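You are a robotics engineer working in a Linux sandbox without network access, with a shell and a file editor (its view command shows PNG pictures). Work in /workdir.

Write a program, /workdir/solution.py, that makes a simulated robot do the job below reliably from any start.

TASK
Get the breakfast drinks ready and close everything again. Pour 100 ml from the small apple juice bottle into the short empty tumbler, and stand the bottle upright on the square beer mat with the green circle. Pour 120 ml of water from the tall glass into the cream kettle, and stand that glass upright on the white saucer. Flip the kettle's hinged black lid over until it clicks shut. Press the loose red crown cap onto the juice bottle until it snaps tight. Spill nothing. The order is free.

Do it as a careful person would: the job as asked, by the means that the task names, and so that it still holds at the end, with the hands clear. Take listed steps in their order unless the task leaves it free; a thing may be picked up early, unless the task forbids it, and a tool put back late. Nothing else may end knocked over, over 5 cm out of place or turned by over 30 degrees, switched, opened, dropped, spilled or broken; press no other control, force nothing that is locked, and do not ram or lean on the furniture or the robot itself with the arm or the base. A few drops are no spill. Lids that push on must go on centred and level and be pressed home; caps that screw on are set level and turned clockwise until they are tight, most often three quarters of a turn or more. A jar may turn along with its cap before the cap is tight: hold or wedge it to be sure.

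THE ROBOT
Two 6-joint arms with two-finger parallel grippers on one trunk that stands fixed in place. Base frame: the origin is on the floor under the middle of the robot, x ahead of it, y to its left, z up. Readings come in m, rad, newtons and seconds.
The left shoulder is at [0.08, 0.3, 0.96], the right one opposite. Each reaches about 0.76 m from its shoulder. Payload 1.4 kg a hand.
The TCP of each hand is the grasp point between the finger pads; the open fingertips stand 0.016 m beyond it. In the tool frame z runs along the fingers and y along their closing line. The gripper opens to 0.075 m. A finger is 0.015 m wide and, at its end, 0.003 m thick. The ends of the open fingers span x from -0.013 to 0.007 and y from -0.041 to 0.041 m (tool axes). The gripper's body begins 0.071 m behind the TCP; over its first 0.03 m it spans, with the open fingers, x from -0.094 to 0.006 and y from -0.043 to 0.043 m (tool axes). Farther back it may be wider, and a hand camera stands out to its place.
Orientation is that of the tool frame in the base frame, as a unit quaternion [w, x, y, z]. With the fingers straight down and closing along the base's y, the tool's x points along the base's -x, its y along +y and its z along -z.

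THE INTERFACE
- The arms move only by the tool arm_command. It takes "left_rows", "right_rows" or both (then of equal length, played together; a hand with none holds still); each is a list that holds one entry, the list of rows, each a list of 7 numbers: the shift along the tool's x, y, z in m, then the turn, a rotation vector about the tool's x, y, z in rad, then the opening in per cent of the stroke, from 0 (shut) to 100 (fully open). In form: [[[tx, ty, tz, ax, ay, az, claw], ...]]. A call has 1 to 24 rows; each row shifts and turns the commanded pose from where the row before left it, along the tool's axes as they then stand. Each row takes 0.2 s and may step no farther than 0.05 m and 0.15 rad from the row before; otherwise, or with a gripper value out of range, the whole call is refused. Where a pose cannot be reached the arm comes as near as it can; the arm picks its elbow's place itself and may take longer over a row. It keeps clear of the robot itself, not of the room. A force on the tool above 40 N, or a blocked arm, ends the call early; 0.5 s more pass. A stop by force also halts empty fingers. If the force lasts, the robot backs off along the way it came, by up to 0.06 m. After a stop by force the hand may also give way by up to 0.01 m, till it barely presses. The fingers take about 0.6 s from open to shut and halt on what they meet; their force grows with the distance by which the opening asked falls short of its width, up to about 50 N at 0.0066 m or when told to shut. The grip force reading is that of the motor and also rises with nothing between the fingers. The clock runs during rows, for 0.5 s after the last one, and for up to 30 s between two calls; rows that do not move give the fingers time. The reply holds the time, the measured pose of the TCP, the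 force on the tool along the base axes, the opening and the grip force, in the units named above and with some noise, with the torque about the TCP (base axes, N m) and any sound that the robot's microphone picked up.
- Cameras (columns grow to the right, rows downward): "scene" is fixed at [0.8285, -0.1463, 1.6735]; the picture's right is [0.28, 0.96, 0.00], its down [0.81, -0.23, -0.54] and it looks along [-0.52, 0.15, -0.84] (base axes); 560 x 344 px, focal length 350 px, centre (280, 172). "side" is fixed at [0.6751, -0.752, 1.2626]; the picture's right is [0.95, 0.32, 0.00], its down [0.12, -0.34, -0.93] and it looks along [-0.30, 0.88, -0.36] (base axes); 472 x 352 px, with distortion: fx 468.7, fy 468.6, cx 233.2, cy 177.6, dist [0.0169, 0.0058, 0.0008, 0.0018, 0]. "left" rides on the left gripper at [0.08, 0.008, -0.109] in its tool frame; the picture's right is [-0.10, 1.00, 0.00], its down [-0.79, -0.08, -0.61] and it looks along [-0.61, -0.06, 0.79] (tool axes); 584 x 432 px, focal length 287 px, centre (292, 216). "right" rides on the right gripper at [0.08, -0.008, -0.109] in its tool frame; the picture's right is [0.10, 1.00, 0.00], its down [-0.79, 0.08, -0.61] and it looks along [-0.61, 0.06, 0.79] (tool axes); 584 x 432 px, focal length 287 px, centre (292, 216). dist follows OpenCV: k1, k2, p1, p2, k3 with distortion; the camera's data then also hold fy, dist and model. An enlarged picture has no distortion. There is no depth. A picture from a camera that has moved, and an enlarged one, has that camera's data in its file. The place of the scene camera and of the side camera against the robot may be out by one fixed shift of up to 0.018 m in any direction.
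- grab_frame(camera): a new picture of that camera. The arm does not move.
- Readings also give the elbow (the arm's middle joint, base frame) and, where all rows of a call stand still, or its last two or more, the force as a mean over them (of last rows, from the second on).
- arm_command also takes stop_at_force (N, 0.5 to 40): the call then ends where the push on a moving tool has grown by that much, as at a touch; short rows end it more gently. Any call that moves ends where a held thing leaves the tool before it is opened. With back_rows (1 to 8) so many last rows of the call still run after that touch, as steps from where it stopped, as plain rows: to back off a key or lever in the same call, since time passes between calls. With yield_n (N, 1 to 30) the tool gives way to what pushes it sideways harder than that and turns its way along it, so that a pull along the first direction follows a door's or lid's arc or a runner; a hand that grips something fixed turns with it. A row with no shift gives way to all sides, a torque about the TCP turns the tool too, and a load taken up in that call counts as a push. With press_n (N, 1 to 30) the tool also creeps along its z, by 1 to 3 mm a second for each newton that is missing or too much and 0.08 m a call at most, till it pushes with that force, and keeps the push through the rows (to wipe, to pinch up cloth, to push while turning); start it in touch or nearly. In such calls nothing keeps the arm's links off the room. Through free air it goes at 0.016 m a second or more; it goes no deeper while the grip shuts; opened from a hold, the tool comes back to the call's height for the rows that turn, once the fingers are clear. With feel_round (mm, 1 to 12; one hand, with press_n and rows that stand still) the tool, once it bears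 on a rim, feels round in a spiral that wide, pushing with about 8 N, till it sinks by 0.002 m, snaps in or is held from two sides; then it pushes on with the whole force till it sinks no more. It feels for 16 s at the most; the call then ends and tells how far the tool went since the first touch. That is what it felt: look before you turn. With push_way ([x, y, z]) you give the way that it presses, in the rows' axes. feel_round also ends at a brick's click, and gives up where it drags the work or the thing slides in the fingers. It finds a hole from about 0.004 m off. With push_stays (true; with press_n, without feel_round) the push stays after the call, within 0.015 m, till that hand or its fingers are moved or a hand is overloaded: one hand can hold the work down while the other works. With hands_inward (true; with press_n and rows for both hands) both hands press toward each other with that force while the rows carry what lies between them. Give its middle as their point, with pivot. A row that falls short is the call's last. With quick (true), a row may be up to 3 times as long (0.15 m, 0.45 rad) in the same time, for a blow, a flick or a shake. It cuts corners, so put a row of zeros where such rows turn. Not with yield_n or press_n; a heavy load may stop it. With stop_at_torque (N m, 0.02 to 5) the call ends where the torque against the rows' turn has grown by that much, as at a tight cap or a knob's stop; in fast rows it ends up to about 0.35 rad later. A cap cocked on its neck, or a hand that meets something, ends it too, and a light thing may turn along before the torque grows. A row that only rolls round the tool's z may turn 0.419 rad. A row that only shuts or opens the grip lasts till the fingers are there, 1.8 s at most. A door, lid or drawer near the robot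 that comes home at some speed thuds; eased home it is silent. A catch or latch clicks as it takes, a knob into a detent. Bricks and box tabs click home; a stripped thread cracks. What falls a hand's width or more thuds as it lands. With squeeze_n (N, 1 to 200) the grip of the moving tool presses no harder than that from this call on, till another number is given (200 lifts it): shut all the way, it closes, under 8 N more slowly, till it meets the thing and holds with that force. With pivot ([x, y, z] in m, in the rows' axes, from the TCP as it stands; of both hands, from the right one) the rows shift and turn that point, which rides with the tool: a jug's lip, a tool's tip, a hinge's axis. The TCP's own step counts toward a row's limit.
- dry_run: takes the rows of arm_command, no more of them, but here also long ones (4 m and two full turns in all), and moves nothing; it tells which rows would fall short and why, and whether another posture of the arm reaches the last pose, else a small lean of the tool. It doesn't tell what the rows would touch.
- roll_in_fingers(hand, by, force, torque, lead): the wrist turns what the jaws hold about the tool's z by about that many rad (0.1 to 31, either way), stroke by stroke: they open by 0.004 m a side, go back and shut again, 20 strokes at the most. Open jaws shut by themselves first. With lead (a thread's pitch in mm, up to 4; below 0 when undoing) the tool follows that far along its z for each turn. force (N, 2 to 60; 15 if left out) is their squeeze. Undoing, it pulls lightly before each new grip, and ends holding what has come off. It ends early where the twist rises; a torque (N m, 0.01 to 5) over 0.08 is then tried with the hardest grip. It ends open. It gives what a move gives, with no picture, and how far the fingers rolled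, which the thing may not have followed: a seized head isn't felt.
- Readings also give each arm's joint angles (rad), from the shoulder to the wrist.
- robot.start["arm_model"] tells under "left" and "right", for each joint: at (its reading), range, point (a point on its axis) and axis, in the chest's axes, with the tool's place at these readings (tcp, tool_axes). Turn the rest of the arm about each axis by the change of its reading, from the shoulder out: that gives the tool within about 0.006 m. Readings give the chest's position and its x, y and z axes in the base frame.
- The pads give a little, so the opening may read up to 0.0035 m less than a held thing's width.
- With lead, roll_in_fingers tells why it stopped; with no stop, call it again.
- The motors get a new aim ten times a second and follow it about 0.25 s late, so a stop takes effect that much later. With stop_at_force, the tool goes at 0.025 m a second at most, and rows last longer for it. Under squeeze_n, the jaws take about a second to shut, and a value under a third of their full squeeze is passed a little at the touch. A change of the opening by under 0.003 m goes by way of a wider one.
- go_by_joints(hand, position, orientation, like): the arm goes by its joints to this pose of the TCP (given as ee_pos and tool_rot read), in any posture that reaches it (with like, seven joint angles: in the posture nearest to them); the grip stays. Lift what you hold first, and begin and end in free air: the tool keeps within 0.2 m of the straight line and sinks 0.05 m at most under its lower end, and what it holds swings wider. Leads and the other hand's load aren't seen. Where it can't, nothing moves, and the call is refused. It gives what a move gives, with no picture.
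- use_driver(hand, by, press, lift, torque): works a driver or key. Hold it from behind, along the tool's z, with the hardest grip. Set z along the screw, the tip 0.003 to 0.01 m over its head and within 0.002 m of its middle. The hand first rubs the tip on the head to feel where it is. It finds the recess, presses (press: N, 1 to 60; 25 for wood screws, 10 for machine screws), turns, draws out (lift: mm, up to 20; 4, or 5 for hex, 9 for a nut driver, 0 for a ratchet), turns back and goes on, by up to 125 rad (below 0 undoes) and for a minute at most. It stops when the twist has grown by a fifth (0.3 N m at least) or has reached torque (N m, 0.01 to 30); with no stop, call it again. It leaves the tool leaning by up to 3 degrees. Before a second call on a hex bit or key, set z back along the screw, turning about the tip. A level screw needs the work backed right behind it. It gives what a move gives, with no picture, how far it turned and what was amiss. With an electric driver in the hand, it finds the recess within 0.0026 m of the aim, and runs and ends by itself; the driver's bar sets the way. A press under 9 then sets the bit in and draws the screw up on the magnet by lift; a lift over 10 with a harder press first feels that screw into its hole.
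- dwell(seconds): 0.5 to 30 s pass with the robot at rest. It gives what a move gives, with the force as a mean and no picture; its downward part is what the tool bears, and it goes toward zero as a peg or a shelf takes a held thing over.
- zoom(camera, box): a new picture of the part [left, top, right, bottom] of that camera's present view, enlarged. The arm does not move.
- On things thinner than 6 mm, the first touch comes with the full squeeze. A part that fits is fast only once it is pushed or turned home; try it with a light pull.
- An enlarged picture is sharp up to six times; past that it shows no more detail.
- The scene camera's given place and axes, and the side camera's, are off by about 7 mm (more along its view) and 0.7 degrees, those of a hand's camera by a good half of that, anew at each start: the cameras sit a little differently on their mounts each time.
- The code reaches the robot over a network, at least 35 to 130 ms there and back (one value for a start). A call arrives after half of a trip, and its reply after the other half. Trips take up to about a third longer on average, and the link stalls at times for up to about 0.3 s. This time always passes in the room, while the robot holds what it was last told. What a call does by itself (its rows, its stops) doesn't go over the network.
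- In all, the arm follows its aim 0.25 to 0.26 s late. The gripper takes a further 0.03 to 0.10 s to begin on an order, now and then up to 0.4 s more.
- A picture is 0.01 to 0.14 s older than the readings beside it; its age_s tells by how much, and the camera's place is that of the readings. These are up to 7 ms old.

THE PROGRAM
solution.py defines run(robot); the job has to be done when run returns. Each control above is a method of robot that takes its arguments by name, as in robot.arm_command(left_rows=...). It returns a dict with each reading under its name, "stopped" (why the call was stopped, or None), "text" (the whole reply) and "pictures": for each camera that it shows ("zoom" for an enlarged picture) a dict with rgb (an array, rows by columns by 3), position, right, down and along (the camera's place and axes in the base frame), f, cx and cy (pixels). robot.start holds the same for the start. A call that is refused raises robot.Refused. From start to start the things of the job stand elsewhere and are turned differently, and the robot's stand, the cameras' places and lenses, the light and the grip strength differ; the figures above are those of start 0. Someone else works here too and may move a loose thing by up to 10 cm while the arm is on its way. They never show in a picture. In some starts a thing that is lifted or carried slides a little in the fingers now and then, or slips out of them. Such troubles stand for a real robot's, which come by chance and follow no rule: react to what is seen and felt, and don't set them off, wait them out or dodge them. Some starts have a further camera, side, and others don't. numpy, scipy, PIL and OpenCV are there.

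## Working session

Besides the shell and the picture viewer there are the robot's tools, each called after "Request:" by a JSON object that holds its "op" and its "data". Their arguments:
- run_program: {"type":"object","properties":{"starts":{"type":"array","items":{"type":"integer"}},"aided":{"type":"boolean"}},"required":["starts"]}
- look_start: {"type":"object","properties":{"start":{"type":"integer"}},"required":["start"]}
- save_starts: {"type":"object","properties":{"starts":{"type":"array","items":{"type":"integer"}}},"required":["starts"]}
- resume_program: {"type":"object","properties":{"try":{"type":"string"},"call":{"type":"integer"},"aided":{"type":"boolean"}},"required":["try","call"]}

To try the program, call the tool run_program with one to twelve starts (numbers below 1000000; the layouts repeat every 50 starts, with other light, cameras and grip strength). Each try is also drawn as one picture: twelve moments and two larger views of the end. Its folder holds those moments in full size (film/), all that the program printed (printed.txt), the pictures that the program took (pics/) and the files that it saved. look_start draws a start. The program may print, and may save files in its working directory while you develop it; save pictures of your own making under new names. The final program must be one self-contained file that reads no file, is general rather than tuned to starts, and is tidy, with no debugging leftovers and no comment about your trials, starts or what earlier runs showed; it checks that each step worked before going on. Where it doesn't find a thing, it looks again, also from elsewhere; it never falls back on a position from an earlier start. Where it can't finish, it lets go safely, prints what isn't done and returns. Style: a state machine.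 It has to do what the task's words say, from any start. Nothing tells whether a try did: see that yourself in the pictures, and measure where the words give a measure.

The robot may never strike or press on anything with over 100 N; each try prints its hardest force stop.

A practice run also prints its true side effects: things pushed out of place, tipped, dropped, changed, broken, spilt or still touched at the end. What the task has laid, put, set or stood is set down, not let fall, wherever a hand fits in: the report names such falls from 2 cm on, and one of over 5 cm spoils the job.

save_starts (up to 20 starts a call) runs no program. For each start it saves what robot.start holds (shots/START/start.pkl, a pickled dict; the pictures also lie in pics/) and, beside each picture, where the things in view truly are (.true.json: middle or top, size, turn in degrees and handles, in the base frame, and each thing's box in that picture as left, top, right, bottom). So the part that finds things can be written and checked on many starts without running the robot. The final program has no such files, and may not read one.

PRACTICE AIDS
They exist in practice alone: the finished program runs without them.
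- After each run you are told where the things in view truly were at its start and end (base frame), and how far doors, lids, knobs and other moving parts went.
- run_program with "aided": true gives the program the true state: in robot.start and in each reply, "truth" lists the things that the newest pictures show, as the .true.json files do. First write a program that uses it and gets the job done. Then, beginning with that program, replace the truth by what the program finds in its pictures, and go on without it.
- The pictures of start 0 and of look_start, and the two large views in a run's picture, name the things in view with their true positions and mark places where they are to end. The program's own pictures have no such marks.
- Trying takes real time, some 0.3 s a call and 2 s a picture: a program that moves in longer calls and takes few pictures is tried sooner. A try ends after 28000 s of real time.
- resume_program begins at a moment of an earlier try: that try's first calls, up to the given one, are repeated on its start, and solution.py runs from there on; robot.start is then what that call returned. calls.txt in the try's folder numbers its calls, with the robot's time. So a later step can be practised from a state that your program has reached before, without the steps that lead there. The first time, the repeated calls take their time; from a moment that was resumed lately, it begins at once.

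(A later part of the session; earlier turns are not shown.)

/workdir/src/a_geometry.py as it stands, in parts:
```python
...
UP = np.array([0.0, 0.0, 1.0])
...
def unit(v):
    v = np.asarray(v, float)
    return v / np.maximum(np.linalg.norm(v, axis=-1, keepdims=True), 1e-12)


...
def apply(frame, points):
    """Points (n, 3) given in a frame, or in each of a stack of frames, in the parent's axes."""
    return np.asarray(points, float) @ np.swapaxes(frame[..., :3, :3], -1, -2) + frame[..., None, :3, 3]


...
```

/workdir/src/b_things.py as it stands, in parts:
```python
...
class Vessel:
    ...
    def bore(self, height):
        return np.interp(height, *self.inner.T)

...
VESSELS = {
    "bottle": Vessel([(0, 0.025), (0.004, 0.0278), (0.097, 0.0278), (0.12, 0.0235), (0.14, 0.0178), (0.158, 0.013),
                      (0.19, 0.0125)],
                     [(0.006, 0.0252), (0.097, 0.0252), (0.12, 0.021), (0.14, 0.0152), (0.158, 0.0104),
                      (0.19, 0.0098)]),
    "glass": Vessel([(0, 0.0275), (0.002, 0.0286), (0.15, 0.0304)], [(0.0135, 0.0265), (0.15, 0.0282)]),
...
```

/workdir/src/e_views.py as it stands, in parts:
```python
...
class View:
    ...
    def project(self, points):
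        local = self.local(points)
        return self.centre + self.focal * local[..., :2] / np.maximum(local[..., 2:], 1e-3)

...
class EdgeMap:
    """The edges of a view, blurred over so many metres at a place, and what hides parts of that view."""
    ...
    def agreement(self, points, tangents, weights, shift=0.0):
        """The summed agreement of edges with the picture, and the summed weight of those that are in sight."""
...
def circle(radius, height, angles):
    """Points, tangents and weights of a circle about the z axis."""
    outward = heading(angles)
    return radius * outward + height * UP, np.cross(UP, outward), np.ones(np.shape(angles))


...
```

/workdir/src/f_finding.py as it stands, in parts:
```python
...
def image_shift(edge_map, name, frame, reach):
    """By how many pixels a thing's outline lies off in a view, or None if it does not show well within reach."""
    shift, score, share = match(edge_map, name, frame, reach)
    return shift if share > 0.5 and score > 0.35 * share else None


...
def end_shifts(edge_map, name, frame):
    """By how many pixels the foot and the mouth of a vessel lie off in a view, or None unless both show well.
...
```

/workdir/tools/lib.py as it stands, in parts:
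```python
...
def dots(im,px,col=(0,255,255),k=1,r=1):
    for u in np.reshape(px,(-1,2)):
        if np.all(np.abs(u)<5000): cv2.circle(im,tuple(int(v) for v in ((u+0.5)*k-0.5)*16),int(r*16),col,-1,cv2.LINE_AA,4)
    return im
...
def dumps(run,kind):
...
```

```bash
cd /workdir; cat src/f_finding.py; cat src/g_table.py
```

```text
# ---------------------------------------------------------------------------------------------------------------
# Finding the things, and finding out from them where the cameras and the hands truly are.
# ---------------------------------------------------------------------------------------------------------------

ARM_SPREAD = np.r_[rad([0.6, 0.6, 0.6, 2, 2, 3]), [0.002] * 3, 0.0035, 0.0035, 0.005, rad([0.35] * 3)]
SCENE_SPREAD = np.r_[0.011, 0.011, 0.015, rad([0.6] * 3)]
PIVOT = 0.07 * UP
LEAST_SLANT = rad(25)


class Rig:
    """The true arms and camera mounts; the values tell, in standard deviations, how far they are off."""

    def __init__(self, home, values=np.zeros(36)):
        self.home, self.values, self.chains = home, values, {}
        mounts = {"scene": values[30:] * SCENE_SPREAD}
        for hand, part in zip(SIDE, values[:30].reshape(2, 15) * ARM_SPREAD):
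            shift = (Chain(hand).tool(home[hand]) - Chain(hand, part[:6]).tool(home[hand]))[:3, 3]
            self.chains[hand], mounts[hand] = Chain(hand, part[:6], shift + part[6:9]), part[9:]
        self.mounts = {name: pose(mount[:3], rot(mount[3:])) for name, mount in mounts.items()}

    def place(self, views):
        for name, mount in self.mounts.items():
            group = [view for view in views if view.name == name]
            if name in SIDE and group:
                for view, tool in zip(group, self.chains[name].tool(np.array([view.joints for view in group]))):
                    view.camera = tool @ view.on_tool @ mount
            else:
                for view in group:
                    view.camera = view.given @ mount


def calibrate(rig, things, sightings):
    """The rig and the things' poses that explain the sightings best, and the share of these that they do explain.

    A sighting holds a view, a thing's name, a point on that thing, the pixel where it shows and that pixel's doubt.
    """
    names, views = sorted({sighting[1] for sighting in sightings}), list({sighting[0]: 0 for sighting in sightings})
    seen_in, seen, points, pixels, doubts = zip(*sightings)
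    index = np.array([names.index(name) for name in seen])
    points = np.array([apply(things[name], [point])[0] for name, point in zip(seen, points)])
    centres, focals = np.array([view.centre for view in seen_in]), np.array([[view.focal] for view in seen_in])

    def shifts(values):
        return np.pad(values[36:].reshape(-1, 2) * 0.03, ((0, 0), (0, 1)))

    def misses(values):
        Rig(rig.home, values[:36]).place(views)
        cameras = np.array([view.camera for view in seen_in])
        local = ((points + shifts(values)[index] - cameras[:, :3, 3])[:, None] @ cameras[:, :3, :3])[:, 0]
        return (centres + focals * local[:, :2] / local[:, 2:] - pixels) / np.array(doubts)[:, None]

    values = np.r_[rig.values, np.zeros(2 * len(names))]
    for tolerance in (40, 20, 10, 5, 3, 3, 2, 2):
        miss = misses(values)
        slopes = np.array([(misses(values + 1e-4 * step) - miss).ravel() / 1e-4 for step in np.eye(len(values))])
        trusted = slopes * np.repeat(1 / (1 + (miss ** 2).sum(1) / tolerance ** 2) ** 2, 2)
        values -= np.linalg.solve(trusted @ slopes.T + np.eye(len(values)), trusted @ miss.ravel() + values)
    fitting = np.mean(np.linalg.norm(misses(values), axis=1) < 3)
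    moved = {name: shifted(things[name], shift) for name, shift in zip(names, shifts(values))}
    return Rig(rig.home, values[:36]), {**things, **moved}, fitting


def grid(reach, step):
    axes = [np.arange(-round(r / step), round(r / step) + 1) * step for r in reach]
    return np.stack(np.meshgrid(*axes), -1).reshape(-1, len(reach))


def fit(views, edges_of, frame, reach, blockers=NO_BALLS, finest=0.0006):
    """The pose near a frame that suits the views best, its edges' mean agreement, and how many views' worth showed.

    reach: how far to search along and about the frame's axes; turns count as arcs at the distance of PIVOT.
    """
    reach = np.array(reach, float)
    for step in [step for step in (0.007, 0.002, 0.0006, 0.0002) if finest <= step < reach.max() / 1.5]:
        moves = grid(reach, step)
        frames = frame @ pose(PIVOT + moves[:, :3], rot(moves[:, 3:] / PIVOT[2])) @ pose(-PIVOT)
        total = np.zeros((2, len(frames)))
        for view in views:
            edge_map = EdgeMap(view, frame[:3, 3], 0.4 * step, blockers)
            for part in np.array_split(np.arange(len(frames)), len(frames) // 800 + 1):
                points, tangents, weights = edges_of(frames[part], view.camera[:3, 3], 18 if len(frames) > 3000 else 48)
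                total[:, part] += np.array(edge_map.agreement(points, tangents, weights)) / weights.shape[-1]
        best = total[0].argmax()
        frame, (score, seen), reach = frames[best], total[:, best], np.minimum(reach, 1.3 * step)
    return frame, score / max(seen, 0.3), seen


def match(edge_map, name, frame, reach):
    """The shift in pixels by which a thing's outline suits a view best; its agreement and its share in sight."""
    edges, scale = outline(name, frame, edge_map.view.camera[:3, 3], 48), edge_map.view.scale(frame[:3, 3])
    step = 0.7 * max(1.0, 0.0007 * scale)
    shifts = grid([reach * scale] * 2, step)
    for _ in range(2):
        scores, seen = np.array(edge_map.agreement(*edges, shifts[:, None])) / max(edges[2].sum(), 1)
        shift, score, share = shifts[scores.argmax()], scores.max(), seen[scores.argmax()]
        shifts = shift + grid([step] * 2, step / 7)
    return shift, score, share


def image_shift(edge_map, name, frame, reach):
    """By how many pixels a thing's outline lies off in a view, or None if it does not show well within reach."""
    shift, score, share = match(edge_map, name, frame, reach)
    return shift if share > 0.5 and score > 0.35 * share else None


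def presence(name, frame, views, blockers):
    """The summed agreement and share in sight of a thing's outline; each view may be off by its camera's error."""
    total = np.zeros(2)
    for view in views:
        edge_map = EdgeMap(view, frame[:3, 3], 0.0007, blockers)
        total += match(edge_map, name, frame, 0.008 if view.name in SIDE else 0.005)[1:]
    return total


def sightings_of(name, frame, views, blockers):
    middle = UP * (VESSELS[name].height * 0.6 if name in VESSELS else DISCS[name][1])
    place = apply(frame, [middle])[0]
    for view in views:
        if view.inside(view.project(place)):
            reach = 0.006 if view.name in SIDE else 0.02
            shift = image_shift(EdgeMap(view, place, 0.0007, blockers), name, frame, reach)
            if shift is not None:
                yield view, name, middle, view.project(place) + shift, max(0.5, 0.0008 * view.scale(place))


def end_shifts(edge_map, name, frame):
    """By how many pixels the foot and the mouth of a vessel lie off in a view, or None unless both show well.

    Each has an outer and an inner edge; both have to match, lest one be taken for the other.
    """
    vessel, view = VESSELS[name], edge_map.view
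    shift = image_shift(edge_map, name, frame, 0.01)
    if shift is None:
        return None
    near = bearing(seen_from(frame, view.camera[:3, 3])) + np.linspace(-1.4, 1.4, 32)
    all_round = np.arange(48) * np.pi / 24
    foot = [circle(radius, height, near) for height, radius in (vessel.outer[1], vessel.inner[0])]
    mouth = [circle(radius, vessel.height, all_round) for radius in (vessel.mouth, vessel.bores[-1])]
    steps, ends = grid([0.01, 0.01], 0.00025), []
    shifts = shift + view.scale(frame[:3, 3]) * steps
    for rings, least in ((foot, 0.38), (mouth, 0.24)):
        outer, inner = (edge_map.agreement(*joined(frame, [ring]), shifts[:, None])[0] / ring[2].size for ring in rings)
        scores = (outer + inner + 2 * np.minimum(outer, inner)) / 4
        best = (scores - 4000 * (steps ** 2).sum(-1)).argmax()
        if scores[best] < least:
            return None
        ends.append(shifts[best])
    return ends


def read_volume(name, frame, views, span, blockers):
    """The millilitres in an upright vessel by where the liquid's surface shows between foot and mouth, or None.

    Views from nearly straight above tell too little and are left out.
    """
    vessel = VESSELS[name]
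    levels = np.arange(vessel.inner[0, 0] + 0.004, vessel.height - 0.012, 0.00025)
    levels = levels[(vessel.volume(levels) > span[0]) & (vessel.volume(levels) < span[1])]
    ring, tangents, weights = circle(1, 0, np.arange(72) * np.pi / 36)
    points = apply(frame, levels[:, None] * UP)[:, None] + vessel.bore(levels)[:, None, None] * ring
    scores, seen = np.zeros((2, len(levels)))
    for view in [view for view in views if unit(view.camera[:3, 3] - frame[:3, 3])[2] < np.cos(LEAST_SLANT)]:
        edge_map = EdgeMap(view, frame[:3, 3], 0.0003, blockers)
        ends = end_shifts(edge_map, name, frame)
        if ends is not None:
            shifts = ends[0] + (ends[1] - ends[0]) * levels[:, None, None] / vessel.height
            scores, seen = (scores, seen) + np.array(edge_map.agreement(points, tangents, weights, shifts)) / len(ring)
    best = scores.argmax()
    rival = scores[np.abs(levels - levels[best]) > 0.004].max(initial=0)
    say('      level', name, dump('level', name=name, views=views, frame=frame, span=span, blockers=blockers), [v.name for v in views], '%.4f %.1f ml q %.2f seen %.2f rival %.2f' % (levels[best], vessel.volume(levels[best]), scores[best] / max(seen[best], 0.01), seen[best], rival / max(scores[best], 0.01)))
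    if seen[best] > 0.5 and scores[best] > max(0.45 * seen[best], 1.2 * rival):
        return float(vessel.volume(levels[best]))
    return None


# ---------------------------------------------------------------------------------------------------------------
# What the robot knows of the table, and the looks by which it keeps that knowledge true.
# ---------------------------------------------------------------------------------------------------------------

SURVEY = {"left": rad([[34, 22, 80, 76, -58, -91], [1, 26, 63, 74, -38, -108], [-12, -12, 103, 74, -35, -51],
                       [-16, -8, 98, 73, 20, 41], [-31, 5, 76, 73, 8, 104]]),
          "right": rad([[15, 17, 54, 74, -4, -78], [38, 22, 45, 76, -8, -75], [77, -3, 110, 76, -31, -53],
                        [18, 9, 82, 78, 49, 17], [14, 19, 63, 74, 44, 107]])}
TABLE_MIDDLE, TABLE_REACH = np.array([0.52, 0.06, TABLE_Z]), (0.34, 0.44)
STRAY = 0.1
SLIDES, SWINGS = np.array([0, 0.025]), rad(np.arange(-16, 17, 2))
MOST_SLIDE, MOST_SWING = 0.018, rad(12)
EXTENTS = {"kettle": (0.14, 0.19), "bottle": (0.095, 0.11), "glass": (0.075, 0.1), "tumbler": (0.044, 0.08),
           "saucer": (0, 0.09), "mat": (0, 0.08), "cap": (0, 0.06)}


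class Table:
    """things: the poses of all that stands on the table; doubted: the things that may have been moved since."""

    def __init__(self, robot, arms):
        self.robot, self.arms = robot, arms
        self.rig = Rig({hand: arm.motors for hand, arm in arms.items()})
        self.lenses = {camera: self.view_of(camera, robot.start["pictures"][camera]) for camera in self.rig.mounts}
        self.things, self.doubted, self.lid_angle, self.far = {}, set(), LID_OPEN, 0.0

    def place(self, name):
        return self.things[name][:3, 3]

    def seat(self, stand):
        return self.place(stand) + SEAT_HEIGHTS[stand] * UP

    def under(self, place):
        """The stands that lie right under a place."""
        return [stand for stand in SEAT_HEIGHTS if np.linalg.norm((self.place(stand) - place)[:2]) < SAUCER_RADIUS]

    def pose_of(self, name):
        held = [arm.tool @ arm.grip for arm in self.arms.values() if arm.held == name]
        return held[0] if held else self.things[name]

    def note(self, name, frame):
        self.things[name], self.far = frame, max(self.far, frame[0, 3] + 0.07)
        self.doubted.discard(name)

    def other_arm(self, hand):
        return self.arms["left" if hand == "right" else "right"]

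    def space(self, hand, without=()):
        posts = []
        for name in sorted(set(self.things) - set(without)):
            own = posts_of(name, self.things[name], None if "lid" in without else self.lid_angle)
            posts += widened(own, STRAY * (name in self.doubted))
        other = self.other_arm(hand)
        balls = np.column_stack(other.chain.balls(other.joints, np.vstack([ROUGH_HAND, other.load()[:6]])))
        return Space(self.arms[hand].chain, posts + [[x, y, 0, z, z, r + 0.02] for x, y, z, r in balls], self.far)

    def way(self, arm, goal):
        path = self.space(arm.hand).route(arm.goal, goal, arm.balls(), arm.load())
        if path is None:
            raise Trouble(f"no free way for the {arm.hand} hand")
        return path

    def travel(self, arm, goal):
        arm.travel(self.way(arm, goal))

    def approach(self, arm, goal, name):
        """Takes a hand near a thing and tells whether that has been moved; it looks first from where it is safe."""
        path, posts = self.way(arm, goal), widened(posts_of(name, self.things[name], self.lid_angle), STRAY)
        halt = (post_distance(*arm.chain.balls(arm.chain.joints(path), arm.balls()), posts) < 0).argmax()
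        if halt > 1:
            arm.travel(path[:halt])
            if self.confirm(name, needed=False):
                return True
        arm.travel(path[halt:] if halt > 1 else path)
        arm.settle(0.003, 1)
        return self.confirm(name)

    def park(self, arm):
        if not arm.parked:
            self.travel(arm, arm.chain.tool(PARKED[arm.hand]))

    def view_of(self, camera, picture):
        view = View(camera, picture)
        if camera in SIDE:
            view.joints, view.on_tool = self.arms[camera].joints, np.linalg.inv(self.arms[camera].reading) @ view.given
        view.robot_balls = np.vstack([arm.body(NO_BALLS) for arm in self.arms.values()])
        self.rig.place([view])
        return view

    def whole_view(self, camera):
        return self.view_of(camera, self.robot.grab_frame(camera=camera)["pictures"][camera])

    def views_round(self, cameras, place, radius):
        """Enlarged pictures of a ball, from those of the cameras that have it in sight."""
        views = []
        for camera in cameras:
            lens = self.lenses[camera]
            lens.joints = self.arms[camera].joints if camera in SIDE else None
            self.rig.place([lens])
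            pixel, half = lens.project(place), max(radius * lens.scale(place), 20)
            if lens.inside(pixel, -0.3 * half) and lens.local(place)[2] > 0.05:
                box = np.clip([pixel - half, pixel + half], 0, lens.size).round().astype(int).ravel().tolist()
                views.append(self.view_of(camera, self.robot.zoom(camera=camera, box=box)["pictures"]["zoom"]))
        return views

    def close_views(self, name, cameras):
        height, radius = EXTENTS[name]
        return self.views_round(cameras, apply(self.pose_of(name), [height * UP])[0], radius)

    def cameras(self):
        return ["scene"] + [hand for hand, arm in self.arms.items() if not arm.parked]

    def blockers(self, name):
        """Balls that cover the other vessels, whose edges are not to be taken for those of this thing."""
        blockers, known = [NO_BALLS], set(self.things) | {arm.held for arm in self.arms.values()}
        for other in sorted(known & set(VESSELS) - {name} - self.doubted):
            heights = np.linspace(0.015, VESSELS[other].height - 0.015, 6)
            axis = apply(self.pose_of(other), heights[:, None] * UP)
            blockers.append(np.column_stack([axis, VESSELS[other].outer_radius(heights) + 0.002]))
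            if other == "kettle":
                lid = lid_posts(self.things[other], self.lid_angle)
                blockers.append([[x, y, z, padding + 0.003] for x, y, _, z, _, padding in lid])
        return np.vstack(blockers)

    def locate(self, name, views, around, reach):
        blockers = self.blockers(name)
        if name == "tumbler" and reach[0] > STRAY and "mat" in self.things:
            blockers = np.vstack([blockers, [*self.place("mat"), MAT_CIRCLE + 0.005]])
        frame, agreement, seen = fit(views, partial(outline, name), pose(around), [*reach, 0, 0, 0, 0], blockers)
        say('      locate', name, dump('locate', name=name, views=views, around=around, reach=reach, blockers=blockers, lid=self.lid_angle), [v.name for v in views], 'reach', reach[0], 'moved', mm(frame[:3, 3] - around), 'q %.2f seen %.2f' % (agreement, seen), 'err', true_error(name, frame))
        return frame, agreement, seen

    def turn_kettle(self, frame, views, most):
        """The kettle's pose, turned by up to so much till its handle and lid suit the views."""
        reach = [0, 0, 0, 0, 0, most * PIVOT[2]]
        frame = fit(views, partial(fittings, self.lid_angle), frame, reach, self.blockers("kettle"))[0]
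        say('      kettle yaw %.1f' % np.degrees(bearing(frame[:3, 0])), 'most %.0f' % np.degrees(most), 'err', true_error('kettle', frame))
        return frame

    def survey(self, lean):
        """Looks at the table from all round, finds everything and calibrates the cameras and the arms on it."""
        views, sightings, self.things = [self.whole_view("scene")], [], {}
        for hand, arm in self.arms.items():
            for joints in SURVEY[hand] - lean * np.array([0, 1, -0.5, 0, 0, 0]):
                arm.swing_to(joints)
                views.append(self.whole_view(hand))
            arm.swing_to(PARKED[hand])
        for name, (_, height) in DISCS.items():
            spots = [(view, spot_disc(view, name)) for view in views]
            spots = [(view, place) for view, place in spots if place is not None]
            if len(spots) < 2:
                raise Trouble(f"the {name} is not to be seen")
            self.things[name] = pose(min((place for _, place in spots), key=lambda place: sum(
                np.linalg.norm(place - other) for _, other in spots)))
            sightings += [(view, name, height * UP, view.project(place + height * UP), 1.0) for view, place in spots
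                          if np.linalg.norm(place - self.place(name)) < 0.12]
        self.rig, self.things, _ = calibrate(self.rig, self.things, sightings)
        self.rig.place(views)
        for name in ("kettle", "glass", "tumbler", "bottle"):
            self.things[name], agreement, seen = self.locate(name, views, TABLE_MIDDLE, TABLE_REACH)
            if agreement < 0.3 or seen < 2:
                raise Trouble(f"the {name} is not to be seen")
            if name == "kettle":
                self.things[name] = self.turn_kettle(self.things[name], views, np.pi)
        sightings = [sighting for name, frame in self.things.items() for sighting in sightings_of(
            name, frame, views[1:] + self.close_views(name, ["scene"]), self.blockers(name))]
        self.rig, things, fitting = calibrate(self.rig, self.things, sightings)
        say('   survey fitting %.2f of %d' % (fitting, len(sightings)), {n: true_error(n, f) for n, f in things.items()})
        if fitting < 0.7:
            raise Trouble("the pictures do not agree with each other")
        for name, frame in things.items():
            self.note(name, frame)
        for hand, arm in self.arms.items():
            arm.use(self.rig.chains[hand])

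    def post_lookout(self, name, spread, former):
        """Sends an idle hand to look at a thing and at what lies so far round it. Returns that arm, or None."""
        height, _ = EXTENTS[name]
        ring = heading(np.arange(8) * np.pi / 4) * (spread + 0.035)
        points = self.pose_of(name)[:3, 3] + np.vstack([ring + 0.01 * UP, ring + 2 * height * UP])
        options = []
        for arm in [arm for arm in self.arms.values() if arm.parked and not arm.held]:
            blockers = np.vstack([self.blockers(name), self.other_arm(arm.hand).body(NO_BALLS)])
            camera = self.lenses[arm.hand].on_tool
            options.append((*plan_lookout(self.space(arm.hand), camera, arm.balls(), points, blockers, former), arm))
        for tool, _, arm in sorted(options, key=lambda option: -option[1]):
            say('   lookout', name, arm.hand, 'merit %.2f' % _, tool[:3, 3])
            former.append((tool @ self.lenses[arm.hand].on_tool)[:3, 3])
            if self.space(arm.hand).route(arm.goal, tool, arm.balls()) is not None:
                self.travel(arm, tool)
                return arm
        return None

    def confirm(self, name, needed=True):
        """Makes sure of where a thing stands, unless it is hidden and not needed. Tells whether it has been moved."""
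        known = self.place(name)
        if name not in self.doubted:
            views, blockers = self.close_views(name, self.cameras() if needed else ["scene"]), self.blockers(name)
            here, seen = presence(name, pose(known), views, blockers)
            elsewhere, _ = presence(name, self.locate(name, views, known, (0.035, 0.035))[0], views, blockers)
            say('      presence', name, 'q %.2f seen %.2f ratio %.2f' % (here / max(seen, 0.01), seen, here / max(elsewhere, 0.01)))
            if here > max(0.13, 0.3 * seen, 0.9 * elsewhere) or (seen < 0.7 and not needed):
                return False
        self.seek(name)
        return np.linalg.norm(self.place(name) - known) > 0.005

    def seek(self, name):
        """Finds a thing that may have been moved, from as many sides as that takes."""
        self.doubted.add(name)
        height, radius = EXTENTS[name]
        views, former = self.views_round(self.cameras(), self.place(name) + height * UP, radius + STRAY), []
        for reach in (1.3 * STRAY, 1.3 * STRAY, 3 * STRAY):
            lookout = self.post_lookout(name, reach / 2, former)
            views += [self.whole_view(lookout.hand)] if lookout else []
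            frame, agreement, _ = self.locate(name, views, self.place(name), (reach, reach))
            if agreement > 0.25:
                close = self.views_round(self.cameras(), frame[:3, 3] + height * UP, radius) + views
                place = self.locate(name, close, frame[:3, 3], (0.008, 0.008))[0][:3, 3]
                frame = pose(place, self.things[name][:3, :3])
                score, seen = presence(name, frame, close, self.blockers(name))
                say('      found', name, 'q %.2f seen %.2f' % (score / max(seen, 0.01), seen))
                if seen > 1.2 and score > (0.55 if name in DISCS else 0.4) * seen:
                    if name == "kettle" and np.linalg.norm(place - self.place(name)) > 0.015:
                        frame = self.turn_kettle(frame, close, np.pi if seen > 0.8 * len(close) else np.pi / 4)
                    self.note(name, frame)
            if lookout:
                self.park(lookout)
            if name not in self.doubted:
                return
        raise Trouble(f"the {name} is not to be found")

    def review(self, needed=()):
        """Checks what is needed next and what a hand could knock over. Tells whether anything has been moved."""
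        return any([self.confirm(name, name in needed) for name in list(self.things)
                    if name in needed or name in VESSELS or name in self.doubted])

    def gauge(self, name, span, least=0, most=0):
        """The millilitres in a vessel, or None. Least and most: how many looks by a hand join the scene camera's."""
        frame, former = self.pose_of(name), []
        views = self.close_views(name, ["scene"])
        for looks in range(most + 1):
            volume = read_volume(name, frame, views, span, self.blockers(name)) if looks >= least else None
            lookout = self.post_lookout(name, 0, former) if volume is None and looks < most else None
            if lookout:
                views += self.close_views(name, [lookout.hand])
                self.park(lookout)
            elif volume is not None:
                return volume
        return None

    def check_grip(self, arm):
        """Looks whether an upright vessel has swung or slid in the fingers; an error of the arm only shifts it."""
        name, place = arm.held, self.pose_of(arm.held)[:3, 3]
        swings, slides = (values.ravel() for values in np.meshgrid(SWINGS, SLIDES))
        grips = pose(axes=rot_about(1, swings)) @ arm.first_grip @ pose(-slides[:, None] * UP)
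        shifts = grid([0.006, 0.006], 0.0015)[:, None, None]
        oddness = 800 * (shifts ** 2).sum((-1, -2)) + 0.34 * np.abs(swings) + 3 * slides
        for view in self.close_views(name, ["scene"]):
            edges = outline(name, arm.tool @ grips, view.camera[:3, 3], 48)
            edge_map = EdgeMap(view, place, 0.0008, self.blockers(name))
            scores, seen = np.array(edge_map.agreement(*edges, shifts * view.scale(place))) / edges[2].shape[-1]
            best = np.unravel_index((scores - oddness).argmax(), scores.shape)
            say('      grip', name, dump('grip', name=name, views=[view], held=self.pose_of(name), first=arm.tool @ arm.first_grip, tool=arm.tool, blockers=self.blockers(name)), 'swing %.0f slide %.0f' % (np.degrees(swings[best[1]]), 1e3 * slides[best[1]]), 'q %.2f seen %.2f' % (scores[best] / max(seen[best], 0.01), seen[best]), 'err', true_error(name, arm.tool @ grips[best[1]], True))
            if seen[best] > 0.5 and scores[best] > 0.4 * seen[best]:
                arm.grip = grips[best[1]]
                if slides[best[1]] >= MOST_SLIDE or abs(swings[best[1]]) >= MOST_SWING:
                    arm.report_slip()
```

```bash
cd /workdir; ls runs/057_start101/pics | tail -30; cat tools/lib.py; cat src/dev.py
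```

```text
192_zoom.json
192_zoom.png
193_zoom.json
193_zoom.png
194_zoom.json
194_zoom.png
195_zoom.json
195_zoom.png
196_zoom.json
196_zoom.png
198_zoom.json
198_zoom.png
200_zoom.json
200_zoom.png
202_zoom.json
202_zoom.png
206_zoom.json
206_zoom.png
208_zoom.json
208_zoom.png
209_zoom.json
209_zoom.png
211_right.json
211_right.png
212_zoom.json
212_zoom.png
213_zoom.json
213_zoom.png
215_zoom.json
215_zoom.png
import sys,os; sys.path.insert(0,'/workdir/tools')
from runio import load,pics
from mont import mont
from truth import truth,start
import pickle,glob,time
for _f in os.environ.get('MODS','a_geometry b_things c_planning d_arm e_views f_finding g_table h_job').split():
    exec(compile(open('/workdir/src/%s.py'%_f).read(),_f,'exec'))
np.set_printoptions(precision=2,suppress=True,linewidth=220)
_d=open('/workdir/src/dev.py').read()
exec(_d[_d.index('NAMES='):_d.index('#END')])
def say(*a): pass
TRUE={};LAST={}
def rd(r,h):
    w,x,y,z=r[h+'_tool_rot']; return pose(r[h+'_ee_pos'],Rotation.from_quat([x,y,z,w]).as_matrix())
def dots(im,px,col=(0,255,255),k=1,r=1):
    for u in np.reshape(px,(-1,2)):
        if np.all(np.abs(u)<5000): cv2.circle(im,tuple(int(v) for v in ((u+0.5)*k-0.5)*16),int(r*16),col,-1,cv2.LINE_AA,4)
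    return im
def survey_views(run):
    P=pics(run); V=[]; st=load(run)[0][2]
    for p in P:
        if p['i']==0: continue
        v=View(p['cam'],p); v.zoomed=p['zoom']; v.state=p['state']
        if v.name in SIDE:
            r=rd(p['state'],v.name); v.joints=Chain(v.name).joints(r); v.on_tool=np.linalg.inv(r)@v.given
        B=[]
        for h in SIDE:
            c,r=Chain(h).balls(Chain(h).joints(rd(p['state'],h)),hand_balls(p['state'][h+'_width'])); B.append(np.column_stack([c,r]))
        v.robot_balls=np.vstack(B); V.append(v)
    return V,{h:Chain(h).joints(rd(st,h)) for h in SIDE}
def dumps(run,kind):
    f='/workdir/runs/%s/dump.pkl'%run
    if not os.path.exists(f): return
    from PIL import Image
    L=load(run); fh=open(f,'rb')
    while True:
        try: e=pickle.load(fh)
        except Exception: break
        if e['kind']!=kind: continue
        V=[]
        for d in e['views']:
            v=View.__new__(View); vars(v).update(d); P=L[v.index][2]['pictures']; p=P.get('zoom') or P[v.name]
            v.rgb=np.array(Image.open(p['file']).convert('RGB')); V.append(v)
        e['views']=V; e['run']=run; TRUE.clear(); TRUE.update(e['truth']); yield e
def snap(name,n=0):
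    class Fake:
        def __init__(s): s.start=start(n)
    g=dict(globals()); exec(open('/workdir/src/restore.py').read(),g); return g['restore'](Fake(),name),pickle.load(open('/workdir/snaps/%s.pkl'%name,'rb'))


import pickle,time
LOG=[]
LAST={}
TRUE={}
OUT=open('out.txt','w')
np.set_printoptions(precision=4,suppress=True,linewidth=200)
def say(*a): print('[%d]'%(len(LOG)-1),*a,file=OUT,flush=True)
class Rec:
    def __init__(s,robot): s.r=robot; s.start=robot.start; s.Refused=robot.Refused; s.T=TRUE; s.log('start',{},robot.start,0)
    def log(s,name,kw,rep,dt):
        e={k:v for k,v in rep.items() if k!='pictures'}
        e['pictures']={c:{k:v for k,v in p.items() if k!='rgb'} for c,p in rep.get('pictures',{}).items()}
        LAST.update(e)
        for t in rep.get('truth') or []:
            o=s.T.get(t['name']); s.T[t['name']]=t
            if o and 'centre' in t and np.linalg.norm(np.subtract(o['centre'],t['centre']))>0.004 and t['name'] not in s.carried(): say('   !!! MOVED',t['name'],o['centre'],t['centre'],name)
        LOG.append((name,kw,e,dt))
        with open('log.pkl','ab') as f: pickle.dump(LOG[-1],f)
        extra=[l for l in rep['text'].split('\n') if not l.startswith(('left','right','chest','time','taken')) and 'its own' not in l]
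        extra=[l for l in extra if not l.startswith("stops so far")]
        if extra or rep.get("stopped"): say('   REPLY',name,rep.get('stopped'),extra)
    def carried(s):
        out=['kettle lid']
        for n in ('bottle','glass','cap'):
            t=s.T.get(NAMES[n])
            if t and any(np.linalg.norm(np.subtract(LAST[h+'_ee_pos'],t['centre']))<0.05 and LAST[h+'_width']<0.065 for h in SIDE): out.append(NAMES[n])
        return out
    def __getattr__(s,name):
        def f(**kw):
            t=time.time(); rep=getattr(s.r,name)(**kw); s.log(name,kw,rep,time.time()-t); return rep
        return f
_init=View.__init__
def _tag(s,name,picture): _init(s,name,picture); s.index=len(LOG)-1
View.__init__=_tag
def dump(kind,**kw):
    kw['views']=[{k:v for k,v in vars(v).items() if k!='rgb'} for v in kw.get('views',[])]
    with open('dump.pkl','ab') as f: pickle.dump(dict(kw,kind=kind,call=len(LOG)-1,truth=dict(TRUE)),f)
    return ''
NAMES={'bottle':'apple juice bottle','tumbler':'whisky tumbler','mat':'beer mat','cap':'crown cap','glass':'highball glass','kettle':'kettle','saucer':'left saucer'}
def things_of(T):
    out={}
    for n,m in NAMES.items():
        if m not in T: continue
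        t=T[m]; p=np.array([*t['centre'][:2],t['foot_top_z'][0]]); y=rad(t['yaw'])
        if n=='kettle': p-=0.0315*heading(y)
        out[n]=pose(p,rot_about(2,y))
    return out
KETTLES={0: [0.508, -0.222], 1: [0.553, -0.143], 2: [0.656, -0.026], 3: [0.544, -0.112], 4: [0.623, -0.1], 5: [0.621, -0.121], 6: [0.632, -0.082], 7: [0.591, -0.15], 8: [0.595, -0.08], 9: [0.672, -0.23], 10: [0.61, -0.106], 11: [0.6, -0.177], 12: [0.631, -0.192], 13: [0.6, -0.09], 14: [0.576, -0.099], 15: [0.679, -0.178], 16: [0.57, -0.066], 17: [0.593, -0.188], 18: [0.629, -0.091], 19: [0.563, -0.166], 20: [0.64, -0.093], 21: [0.63, -0.093], 22: [0.607, -0.122], 23: [0.589, -0.194], 24: [0.499, -0.134], 25: [0.595, -0.126], 26: [0.538, -0.239], 27: [0.576, -0.104], 28: [0.614, -0.167], 29: [0.561, -0.178], 30: [0.601, -0.138], 31: [0.485, -0.142], 32: [0.593, -0.207], 33: [0.702, -0.139], 34: [0.595, -0.095]}
def which_start(T):
    c=np.array(T['kettle']['centre'][:2]); return min(KETTLES,key=lambda s:np.linalg.norm(c-KETTLES[s]))
def wrap(a): return (a+np.pi)%(2*np.pi)-np.pi
def mm(v): return (np.array(v,float)*1e3).round(1).tolist()
def true_error(name,frame,full=False):
    t=TRUE.get(NAMES[name])
    if not t: return None
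    h={'kettle':0,'mat':0,'saucer':0,'cap':0.004}.get(name) if name not in ('bottle','glass','tumbler') else VESSELS[name].height/2
    c=np.array(t['centre'],float)-(0.0315*heading(rad(t['yaw'])) if name=='kettle' else 0)
    e=mm(apply(frame,[[0,0,h]])[0]-c); tilt=np.degrees(np.arccos(min(1,frame[2,2])))
    if name=='kettle': return e[:2]+[round(float(np.degrees(wrap(bearing(frame[:3,0])-rad(t['yaw'])))),1)]
    return e+['tilt %.1f/%s'%(tilt,t.get('tilt'))] if full or tilt>0.01 else e[:2]
def cap_offset():
    c,b=TRUE.get('crown cap'),TRUE.get(NAMES['bottle'])
    return c and b and (mm(np.subtract(c['centre'],b['centre'])-[0,0,0.099]),c.get('tilt'),b.get('tilt'))
#END
```

```bash
cd /workdir; cat > /tmp/l1.py <<'E'
exec(open('/workdir/tools/lib.py').read())
run=sys.argv[1]
E_=list(dumps(run,'level'))
ims=[]
for e in E_[-int(sys.argv[2]):]:
    print(e['call'],[v.name for v in e['views']],e['span'])
e=E_[-1]
seen=set()
for e in E_[-int(sys.argv[2]):]:
  for v in e['views']:
    if v.index in seen: continue
    seen.add(v.index); ims.append(cv2.resize(v.rgb,(480,int(480*v.rgb.shape[0]/v.rgb.shape[1]))))
H=max(i.shape[0] for i in ims)
ims=[np.pad(i,((0,H-i.shape[0]),(0,0),(0,0))) for i in ims]
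from PIL import Image
Image.fromarray(np.hstack(ims)).save('/workdir/view/m.png')
E
OMP_NUM_THREADS=1 python3 /tmp/l1.py 057_start101 4
```

```text
165 ['scene'] [ 20.72 121.19]
173 ['scene'] [ 20.72 121.19]
176 ['scene', 'right'] [ 20.72 121.19]
179 ['scene', 'right', 'right'] [ 20.72 121.19]
```

View /workdir/view/m.png

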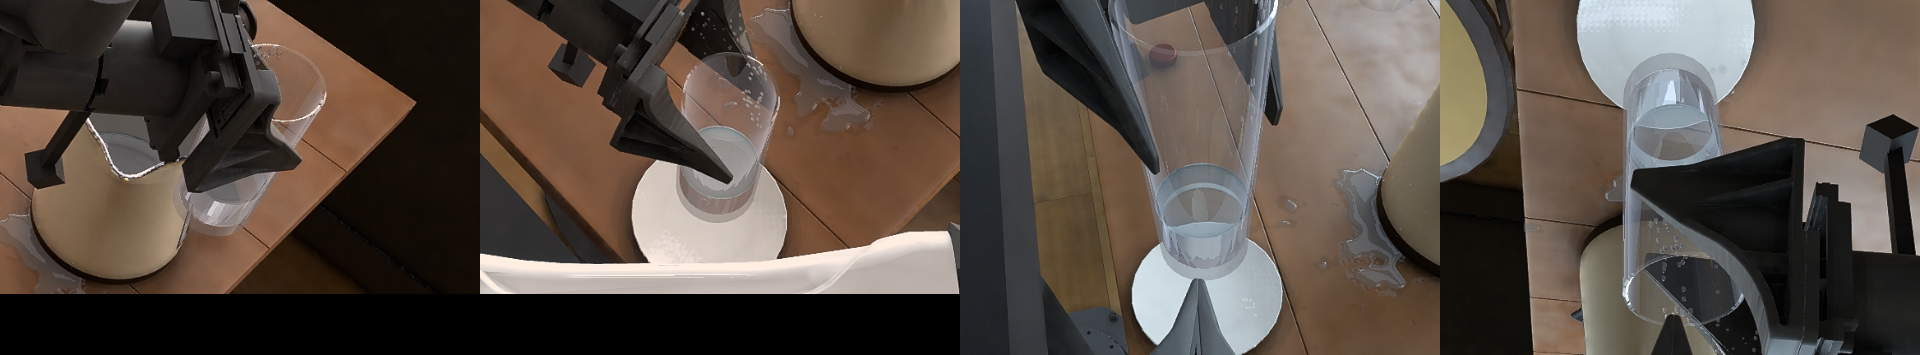

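```bash
cd /workdir; cat src/e_views.py; cat > /tmp/l2.py <<'E'
exec(open('/workdir/tools/lib.py').read())
run=sys.argv[1]
e=list(dumps(run,'level'))[int(sys.argv[2])]
name,frame,views,blockers=e['name'],e['frame'],e['views'],e['blockers']
vessel=VESSELS[name]
levels = np.arange(vessel.inner[0, 0] - 0.002, 0.07, 0.001)
ring, tangents, weights = circle(1, 0, np.arange(72) * np.pi / 36)
points = apply(frame, levels[:, None] * UP)[:, None] + vessel.bore(levels)[:, None, None] * ring
ims=[]
for view in views:
    em=EdgeMap(view, frame[:3, 3], 0.0003, blockers)
    ends=end_shifts(em,name,frame)
    print(view.name,'slant',np.degrees(np.arccos(unit(view.camera[:3, 3] - frame[:3, 3])[2])).round(),ends, image_shift(em,name,frame,0.01))
    im=view.rgb.copy()
    if ends is not None:
        shifts = ends[0] + (ends[1] - ends[0]) * levels[:, None, None] / vessel.height
        s,seen=np.array(em.agreement(points, tangents, weights, shifts)) / len(ring)
        print(np.column_stack([levels*1e3,s,seen]).T)
        for k in (np.argmax(s),):
            dots(im,view.project(points[k])+shifts[k])
        dots(im,view.project(apply(frame,ring*vessel.inner[0,1]+UP*vessel.inner[0,0]))+ends[0],(255,0,0))
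        dots(im,view.project(apply(frame,ring*vessel.mouth+UP*vessel.height))+ends[1],(255,0,0))
    ims.append(im)
H=max(i.shape[0] for i in ims)
ims=[np.pad(i,((0,H-i.shape[0]),(0,0),(0,0))) for i in ims]
from PIL import Image
Image.fromarray(np.hstack(ims)).save('/workdir/view/m.png')
E
OMP_NUM_THREADS=1 python3 /tmp/l2.py 057_start101 -1
```

```text
# ---------------------------------------------------------------------------------------------------------------
# Pictures. A thing is where the edges that it would show agree best with the edges in the pictures.
# ---------------------------------------------------------------------------------------------------------------

class View:
    """A picture with its camera. Pixel coordinates count from the middle of the first pixel."""

    def __init__(self, name, picture):
        self.name, self.rgb = name, np.ascontiguousarray(picture["rgb"], np.uint8)
        left, _, right = np.linalg.svd(np.column_stack([picture["right"], picture["down"], picture["along"]]))
        self.given = self.camera = pose(picture["position"], left @ right)
        self.focal, self.centre = picture["f"], np.array([picture["cx"], picture["cy"]]) - 0.5
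        self.size = np.array(self.rgb.shape[1::-1])
        self.joints, self.on_tool, self.robot_balls = None, None, NO_BALLS

    def local(self, points):
        return (points - self.camera[:3, 3]) @ self.camera[:3, :3]

    def project(self, points):
        local = self.local(points)
        return self.centre + self.focal * local[..., :2] / np.maximum(local[..., 2:], 1e-3)

    def scale(self, points):
        """Pixels to a metre at these points."""
        return self.focal / np.maximum(self.local(points)[..., 2], 0.05)

    def on_plane(self, pixels, height):
        flat = (pixels - self.centre) / self.focal
        rays = np.concatenate([flat, np.ones_like(flat[..., :1])], -1) @ self.camera[:3, :3].T
        return self.camera[:3, 3] + rays * (height - self.camera[2, 3]) / np.minimum(rays[..., 2:], -1e-3)

    def inside(self, pixels, margin=2):
        return ((pixels >= margin) & (pixels <= self.size - 1 - margin)).all(-1)

    def depths(self, balls):
        """For each pixel, how far the camera sees before one of the balls gets in its way."""
        depths = np.full(self.rgb.shape[:2], 9, np.float32)
        centres = self.local(balls[:, :3])
        ring = heading(np.arange(16) * np.pi / 8)
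        for centre, radius in sorted(zip(centres, balls[:, 3]), key=lambda ball: -ball[0][2]):
            if centre[2] > radius + 0.01:
                first = unit(np.cross(centre, [0.01, 1, 0]))
                edge = centre + radius * ring @ [first, np.cross(unit(centre), first), centre]
                pixels = np.clip(self.centre + self.focal * edge[:, :2] / edge[:, 2:], -9999, 9999)
                cv2.fillConvexPoly(depths, pixels.round().astype(np.int32), centre[2] - radius / 2)
        return depths

    def grain(self, blur):
        """The direction of the edge at each pixel as a vector of twice its angle, of length one for a plain edge."""
        image = cv2.GaussianBlur(self.rgb.astype(np.float32), (0, 0), float(np.clip(blur / 2, 0.6, 1.5)))
        dx, dy = cv2.Scharr(image, -1, 1, 0, scale=1 / 32), cv2.Scharr(image, -1, 0, 1, scale=1 / 32)
        xx, yy, xy = (cv2.transform(product, np.ones((1, 3))) for product in (dx * dx, dy * dy, dx * dy))
        power = xx + yy
        power += 6 * np.percentile(power[::4, ::4], 40) + 1
        return cv2.GaussianBlur(np.dstack([(yy - xx) / power, -2 * xy / power]), (0, 0), max(0.5, blur))


def sample(image, pixels):
    flat = pixels.reshape(-1, 2).astype(np.float32)
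    padded = np.resize(flat, (len(flat) // 4096 + 1, min(len(flat), 4096), 2))
    values = cv2.remap(image, padded, None, cv2.INTER_LINEAR, borderMode=cv2.BORDER_REPLICATE)
    return values.reshape((-1,) + image.shape[2:])[:len(flat)].reshape(pixels.shape[:-1] + image.shape[2:])


class EdgeMap:
    """The edges of a view, blurred over so many metres at a place, and what hides parts of that view."""

    def __init__(self, view, place, blur, blockers=NO_BALLS):
        depths = view.depths(np.vstack([view.robot_balls, blockers]))
        self.view, self.layers = view, np.dstack([view.grain(blur * view.scale(place)), depths])

    def agreement(self, points, tangents, weights, shift=0.0):
        """The summed agreement of edges with the picture, and the summed weight of those that are in sight."""
        view = self.view
        local, along = view.local(points), tangents @ view.camera[:3, :3]
        depth = np.maximum(local[..., 2:], 1e-3)
        flat = local[..., :2] / depth
        pixels = view.centre + view.focal * flat + shift
        u, v = np.moveaxis(along[..., :2] - flat * along[..., 2:], -1, 0)
        cosine, sine, free = np.moveaxis(sample(self.layers, pixels), -1, 0)
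        seen = weights * view.inside(pixels) * (local[..., 2] > 0.03) * (local[..., 2] < free)
        return (seen * (cosine * (u * u - v * v) + sine * 2 * u * v) / (u * u + v * v + 1e-9)).sum(-1), seen.sum(-1)


DISCS = {"cap": (CAP_RADIUS, CAP_HEIGHT / 2), "mat": (MAT_CIRCLE, MAT_HEIGHT), "saucer": (SAUCER_RADIUS, SAUCER_HEIGHT)}


def circle(radius, height, angles):
    """Points, tangents and weights of a circle about the z axis."""
    outward = heading(angles)
    return radius * outward + height * UP, np.cross(UP, outward), np.ones(np.shape(angles))


def joined(frames, parts):
    """Edges given in parts in a thing's own axes, as one set in the base frame."""
    points, tangents, weights = (np.concatenate(arrays, axis) for arrays, axis in zip(zip(*parts), (-2, -2, -1)))
    return apply(frames, points), tangents @ np.swapaxes(frames[..., :3, :3], -1, -2), weights


def seen_from(frames, eye):
    return (eye - frames[..., :3, 3])[..., None, :] @ frames[..., :3, :3]


def outline(name, frames, eye, count):
    """Points, tangents and weights of the edges that a thing shows to an eye, for each of its poses."""
    eye = seen_from(frames, eye)
    facing, away = bearing(eye), np.hypot(eye[..., 0], eye[..., 1])
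    turns = facing + (np.arange(count) + 0.5) * 2 * np.pi / count
    if name == "cap":
        parts = [circle(CAP_RADIUS, (np.cos(turns - facing) < 0)[..., None] * (CAP_HEIGHT - 0.001), turns)]
    elif name in DISCS:
        parts = [circle(*DISCS[name], turns)]
    else:
        vessel = VESSELS[name]
        heights = (np.arange(count // 2) + 0.5) * vessel.height / (count // 2)
        radii = vessel.outer_radius(heights)
        slopes = (vessel.outer_radius(heights + 0.003) - vessel.outer_radius(heights - 0.003)) / 0.006
        cosine = (radii - slopes * (heights - eye[..., 2])) / away
        parts = []
        for side in (-1, 1):
            outward = heading(facing + side * np.arccos(np.clip(cosine, -1, 1)))
            parts.append((radii[:, None] * outward + heights[:, None] * UP, slopes[:, None] * outward + UP,
                          (np.abs(cosine) < 1) * 1.0))
        foot = facing + np.linspace(-1.2, 1.2, count // 3)
        parts += [circle(vessel.mouth - 0.001, vessel.height, turns), circle(*vessel.outer[1, ::-1], foot)]
    return joined(frames, parts)


def fittings(lid_angle, frames, eye, count):
    """The edges of the kettle's handle and lid."""
    eye = seen_from(frames, eye)
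    middles = np.concatenate([np.linspace(a, b, count // 8, endpoint=False) for a, b in zip(HANDLE[:-1], HANDLE[1:])])
    along = np.gradient(middles, axis=0) + 0 * eye
    across = HANDLE_RADIUS * unit(np.cross(along, eye - middles))
    points, tangents, weights = circle(LID_RADIUS, LID_TOP / 2, np.arange(count) * 2 * np.pi / count + 0 * eye[..., 0])
    lid = joined(lid_frame(np.eye(4), lid_angle), [(points - [LID_MIDDLE, 0, 0], tangents, weights)])
    return joined(frames, [(middles + side * across, along, np.ones(along.shape[:-1])) for side in (-1, 1)] + [lid])


def mouth_ring(frames, eye, count):
    bottle, turns = VESSELS["bottle"], np.arange(count) * 2 * np.pi / count + 0 * seen_from(frames, eye)[..., 0]
    return joined(frames, [circle(radius, 0, turns) for radius in (bottle.mouth, bottle.bores[-1])])


def tint(name, rgb):
    """Above zero where a pixel has the colour of the cap, of the mat's circle or of the saucer."""
    red, green, blue = np.moveaxis(rgb.astype(np.float32), -1, 0)
    if name == "cap":
        return (red - 1.6 * green - np.abs(green - blue) * 1.5 - 12) / (red + 30)
    if name == "mat":
        return (green - np.maximum(red, blue)) / (green + 30) - 0.07
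    return np.minimum(blue / (red + 1) - 0.82, (np.minimum(green, blue) - 150) / 200)


def spot_disc(view, name):
    """The place on the table of the roundest patch that has a disc's colour and size, or None."""
    radius, height = DISCS[name]
    mask = (tint(name, cv2.GaussianBlur(view.rgb, (0, 0), 0.8)) > 0).astype(np.uint8)
    best, best_share = None, 0.72
    for contour in cv2.findContours(mask, cv2.RETR_EXTERNAL, cv2.CHAIN_APPROX_NONE)[0]:
        if len(contour) >= 10 and view.inside(contour[:, 0], 1).all():
            points = view.on_plane(contour[:, 0], TABLE_Z + height)[:, :2].astype(np.float32)
            middle, extent = cv2.minEnclosingCircle(points)
            if 0.7 < extent / radius < 1.4 and 0.1 < middle[0] < 0.9 and abs(middle[1]) < 0.6:
                share = cv2.contourArea(points) / (np.pi * extent ** 2)
                if share > best_share:
                    best, best_share = np.array([*middle, TABLE_Z]), share
    return best
scene slant 22.0 None [ 1.01 -2.02]
right slant 35.0 None [-2.14 -2.27]
right slant 33.0 [array([-7.15,  7.68]), array([-7.64,  8.65])] [-7.64  9.14]
[[11.5  12.5  13.5  14.5  15.5  16.5  17.5  18.5  19.5  20.5  21.5  22.5  23.5  24.5  25.5  26.5  27.5  28.5  29.5  30.5  31.5  32.5  33.5  34.5  35.5  36.5  37.5  38.5  39.5  40.5  41.5  42.5  43.5  44.5  45.5  46.5
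  47.5  48.5  49.5  50.5  51.5  52.5  53.5  54.5  55.5  56.5  57.5  58.5  59.5  60.5  61.5  62.5  63.5  64.5  65.5  66.5  67.5  68.5  69.5 ]
 [ 0.23  0.33  0.35  0.36  0.26  0.2   0.18  0.16  0.14  0.2   0.36  0.49  0.5   0.44  0.27  0.19  0.16  0.15  0.16  0.18  0.19  0.18  0.2   0.21  0.17  0.15  0.15  0.16  0.19  0.2   0.17  0.21  0.25  0.31  0.36  0.32
   0.33  0.3   0.24  0.28  0.23  0.18  0.18  0.16  0.16  0.16  0.12  0.13  0.13  0.16  0.24  0.27  0.29  0.34  0.3   0.26  0.21  0.19  0.18]
 [ 1.    1.    1.    1.    1.    1.    1.    1.    1.    1.    1.    1.    0.96  0.93  0.89  0.86  0.83  0.82  0.79  0.79  0.79  0.78  0.76  0.76  0.76  0.74  0.72  0.69  0.69  0.68  0.67  0.65  0.64  0.64  0.62  0.62
   0.62  0.61  0.61  0.61  0.58  0.58  0.58  0.58  0.58  0.58  0.57  0.58  0.58  0.61  0.67  0.67  0.68  0.68  0.67  0.68  0.68  0.68  0.69]]
```

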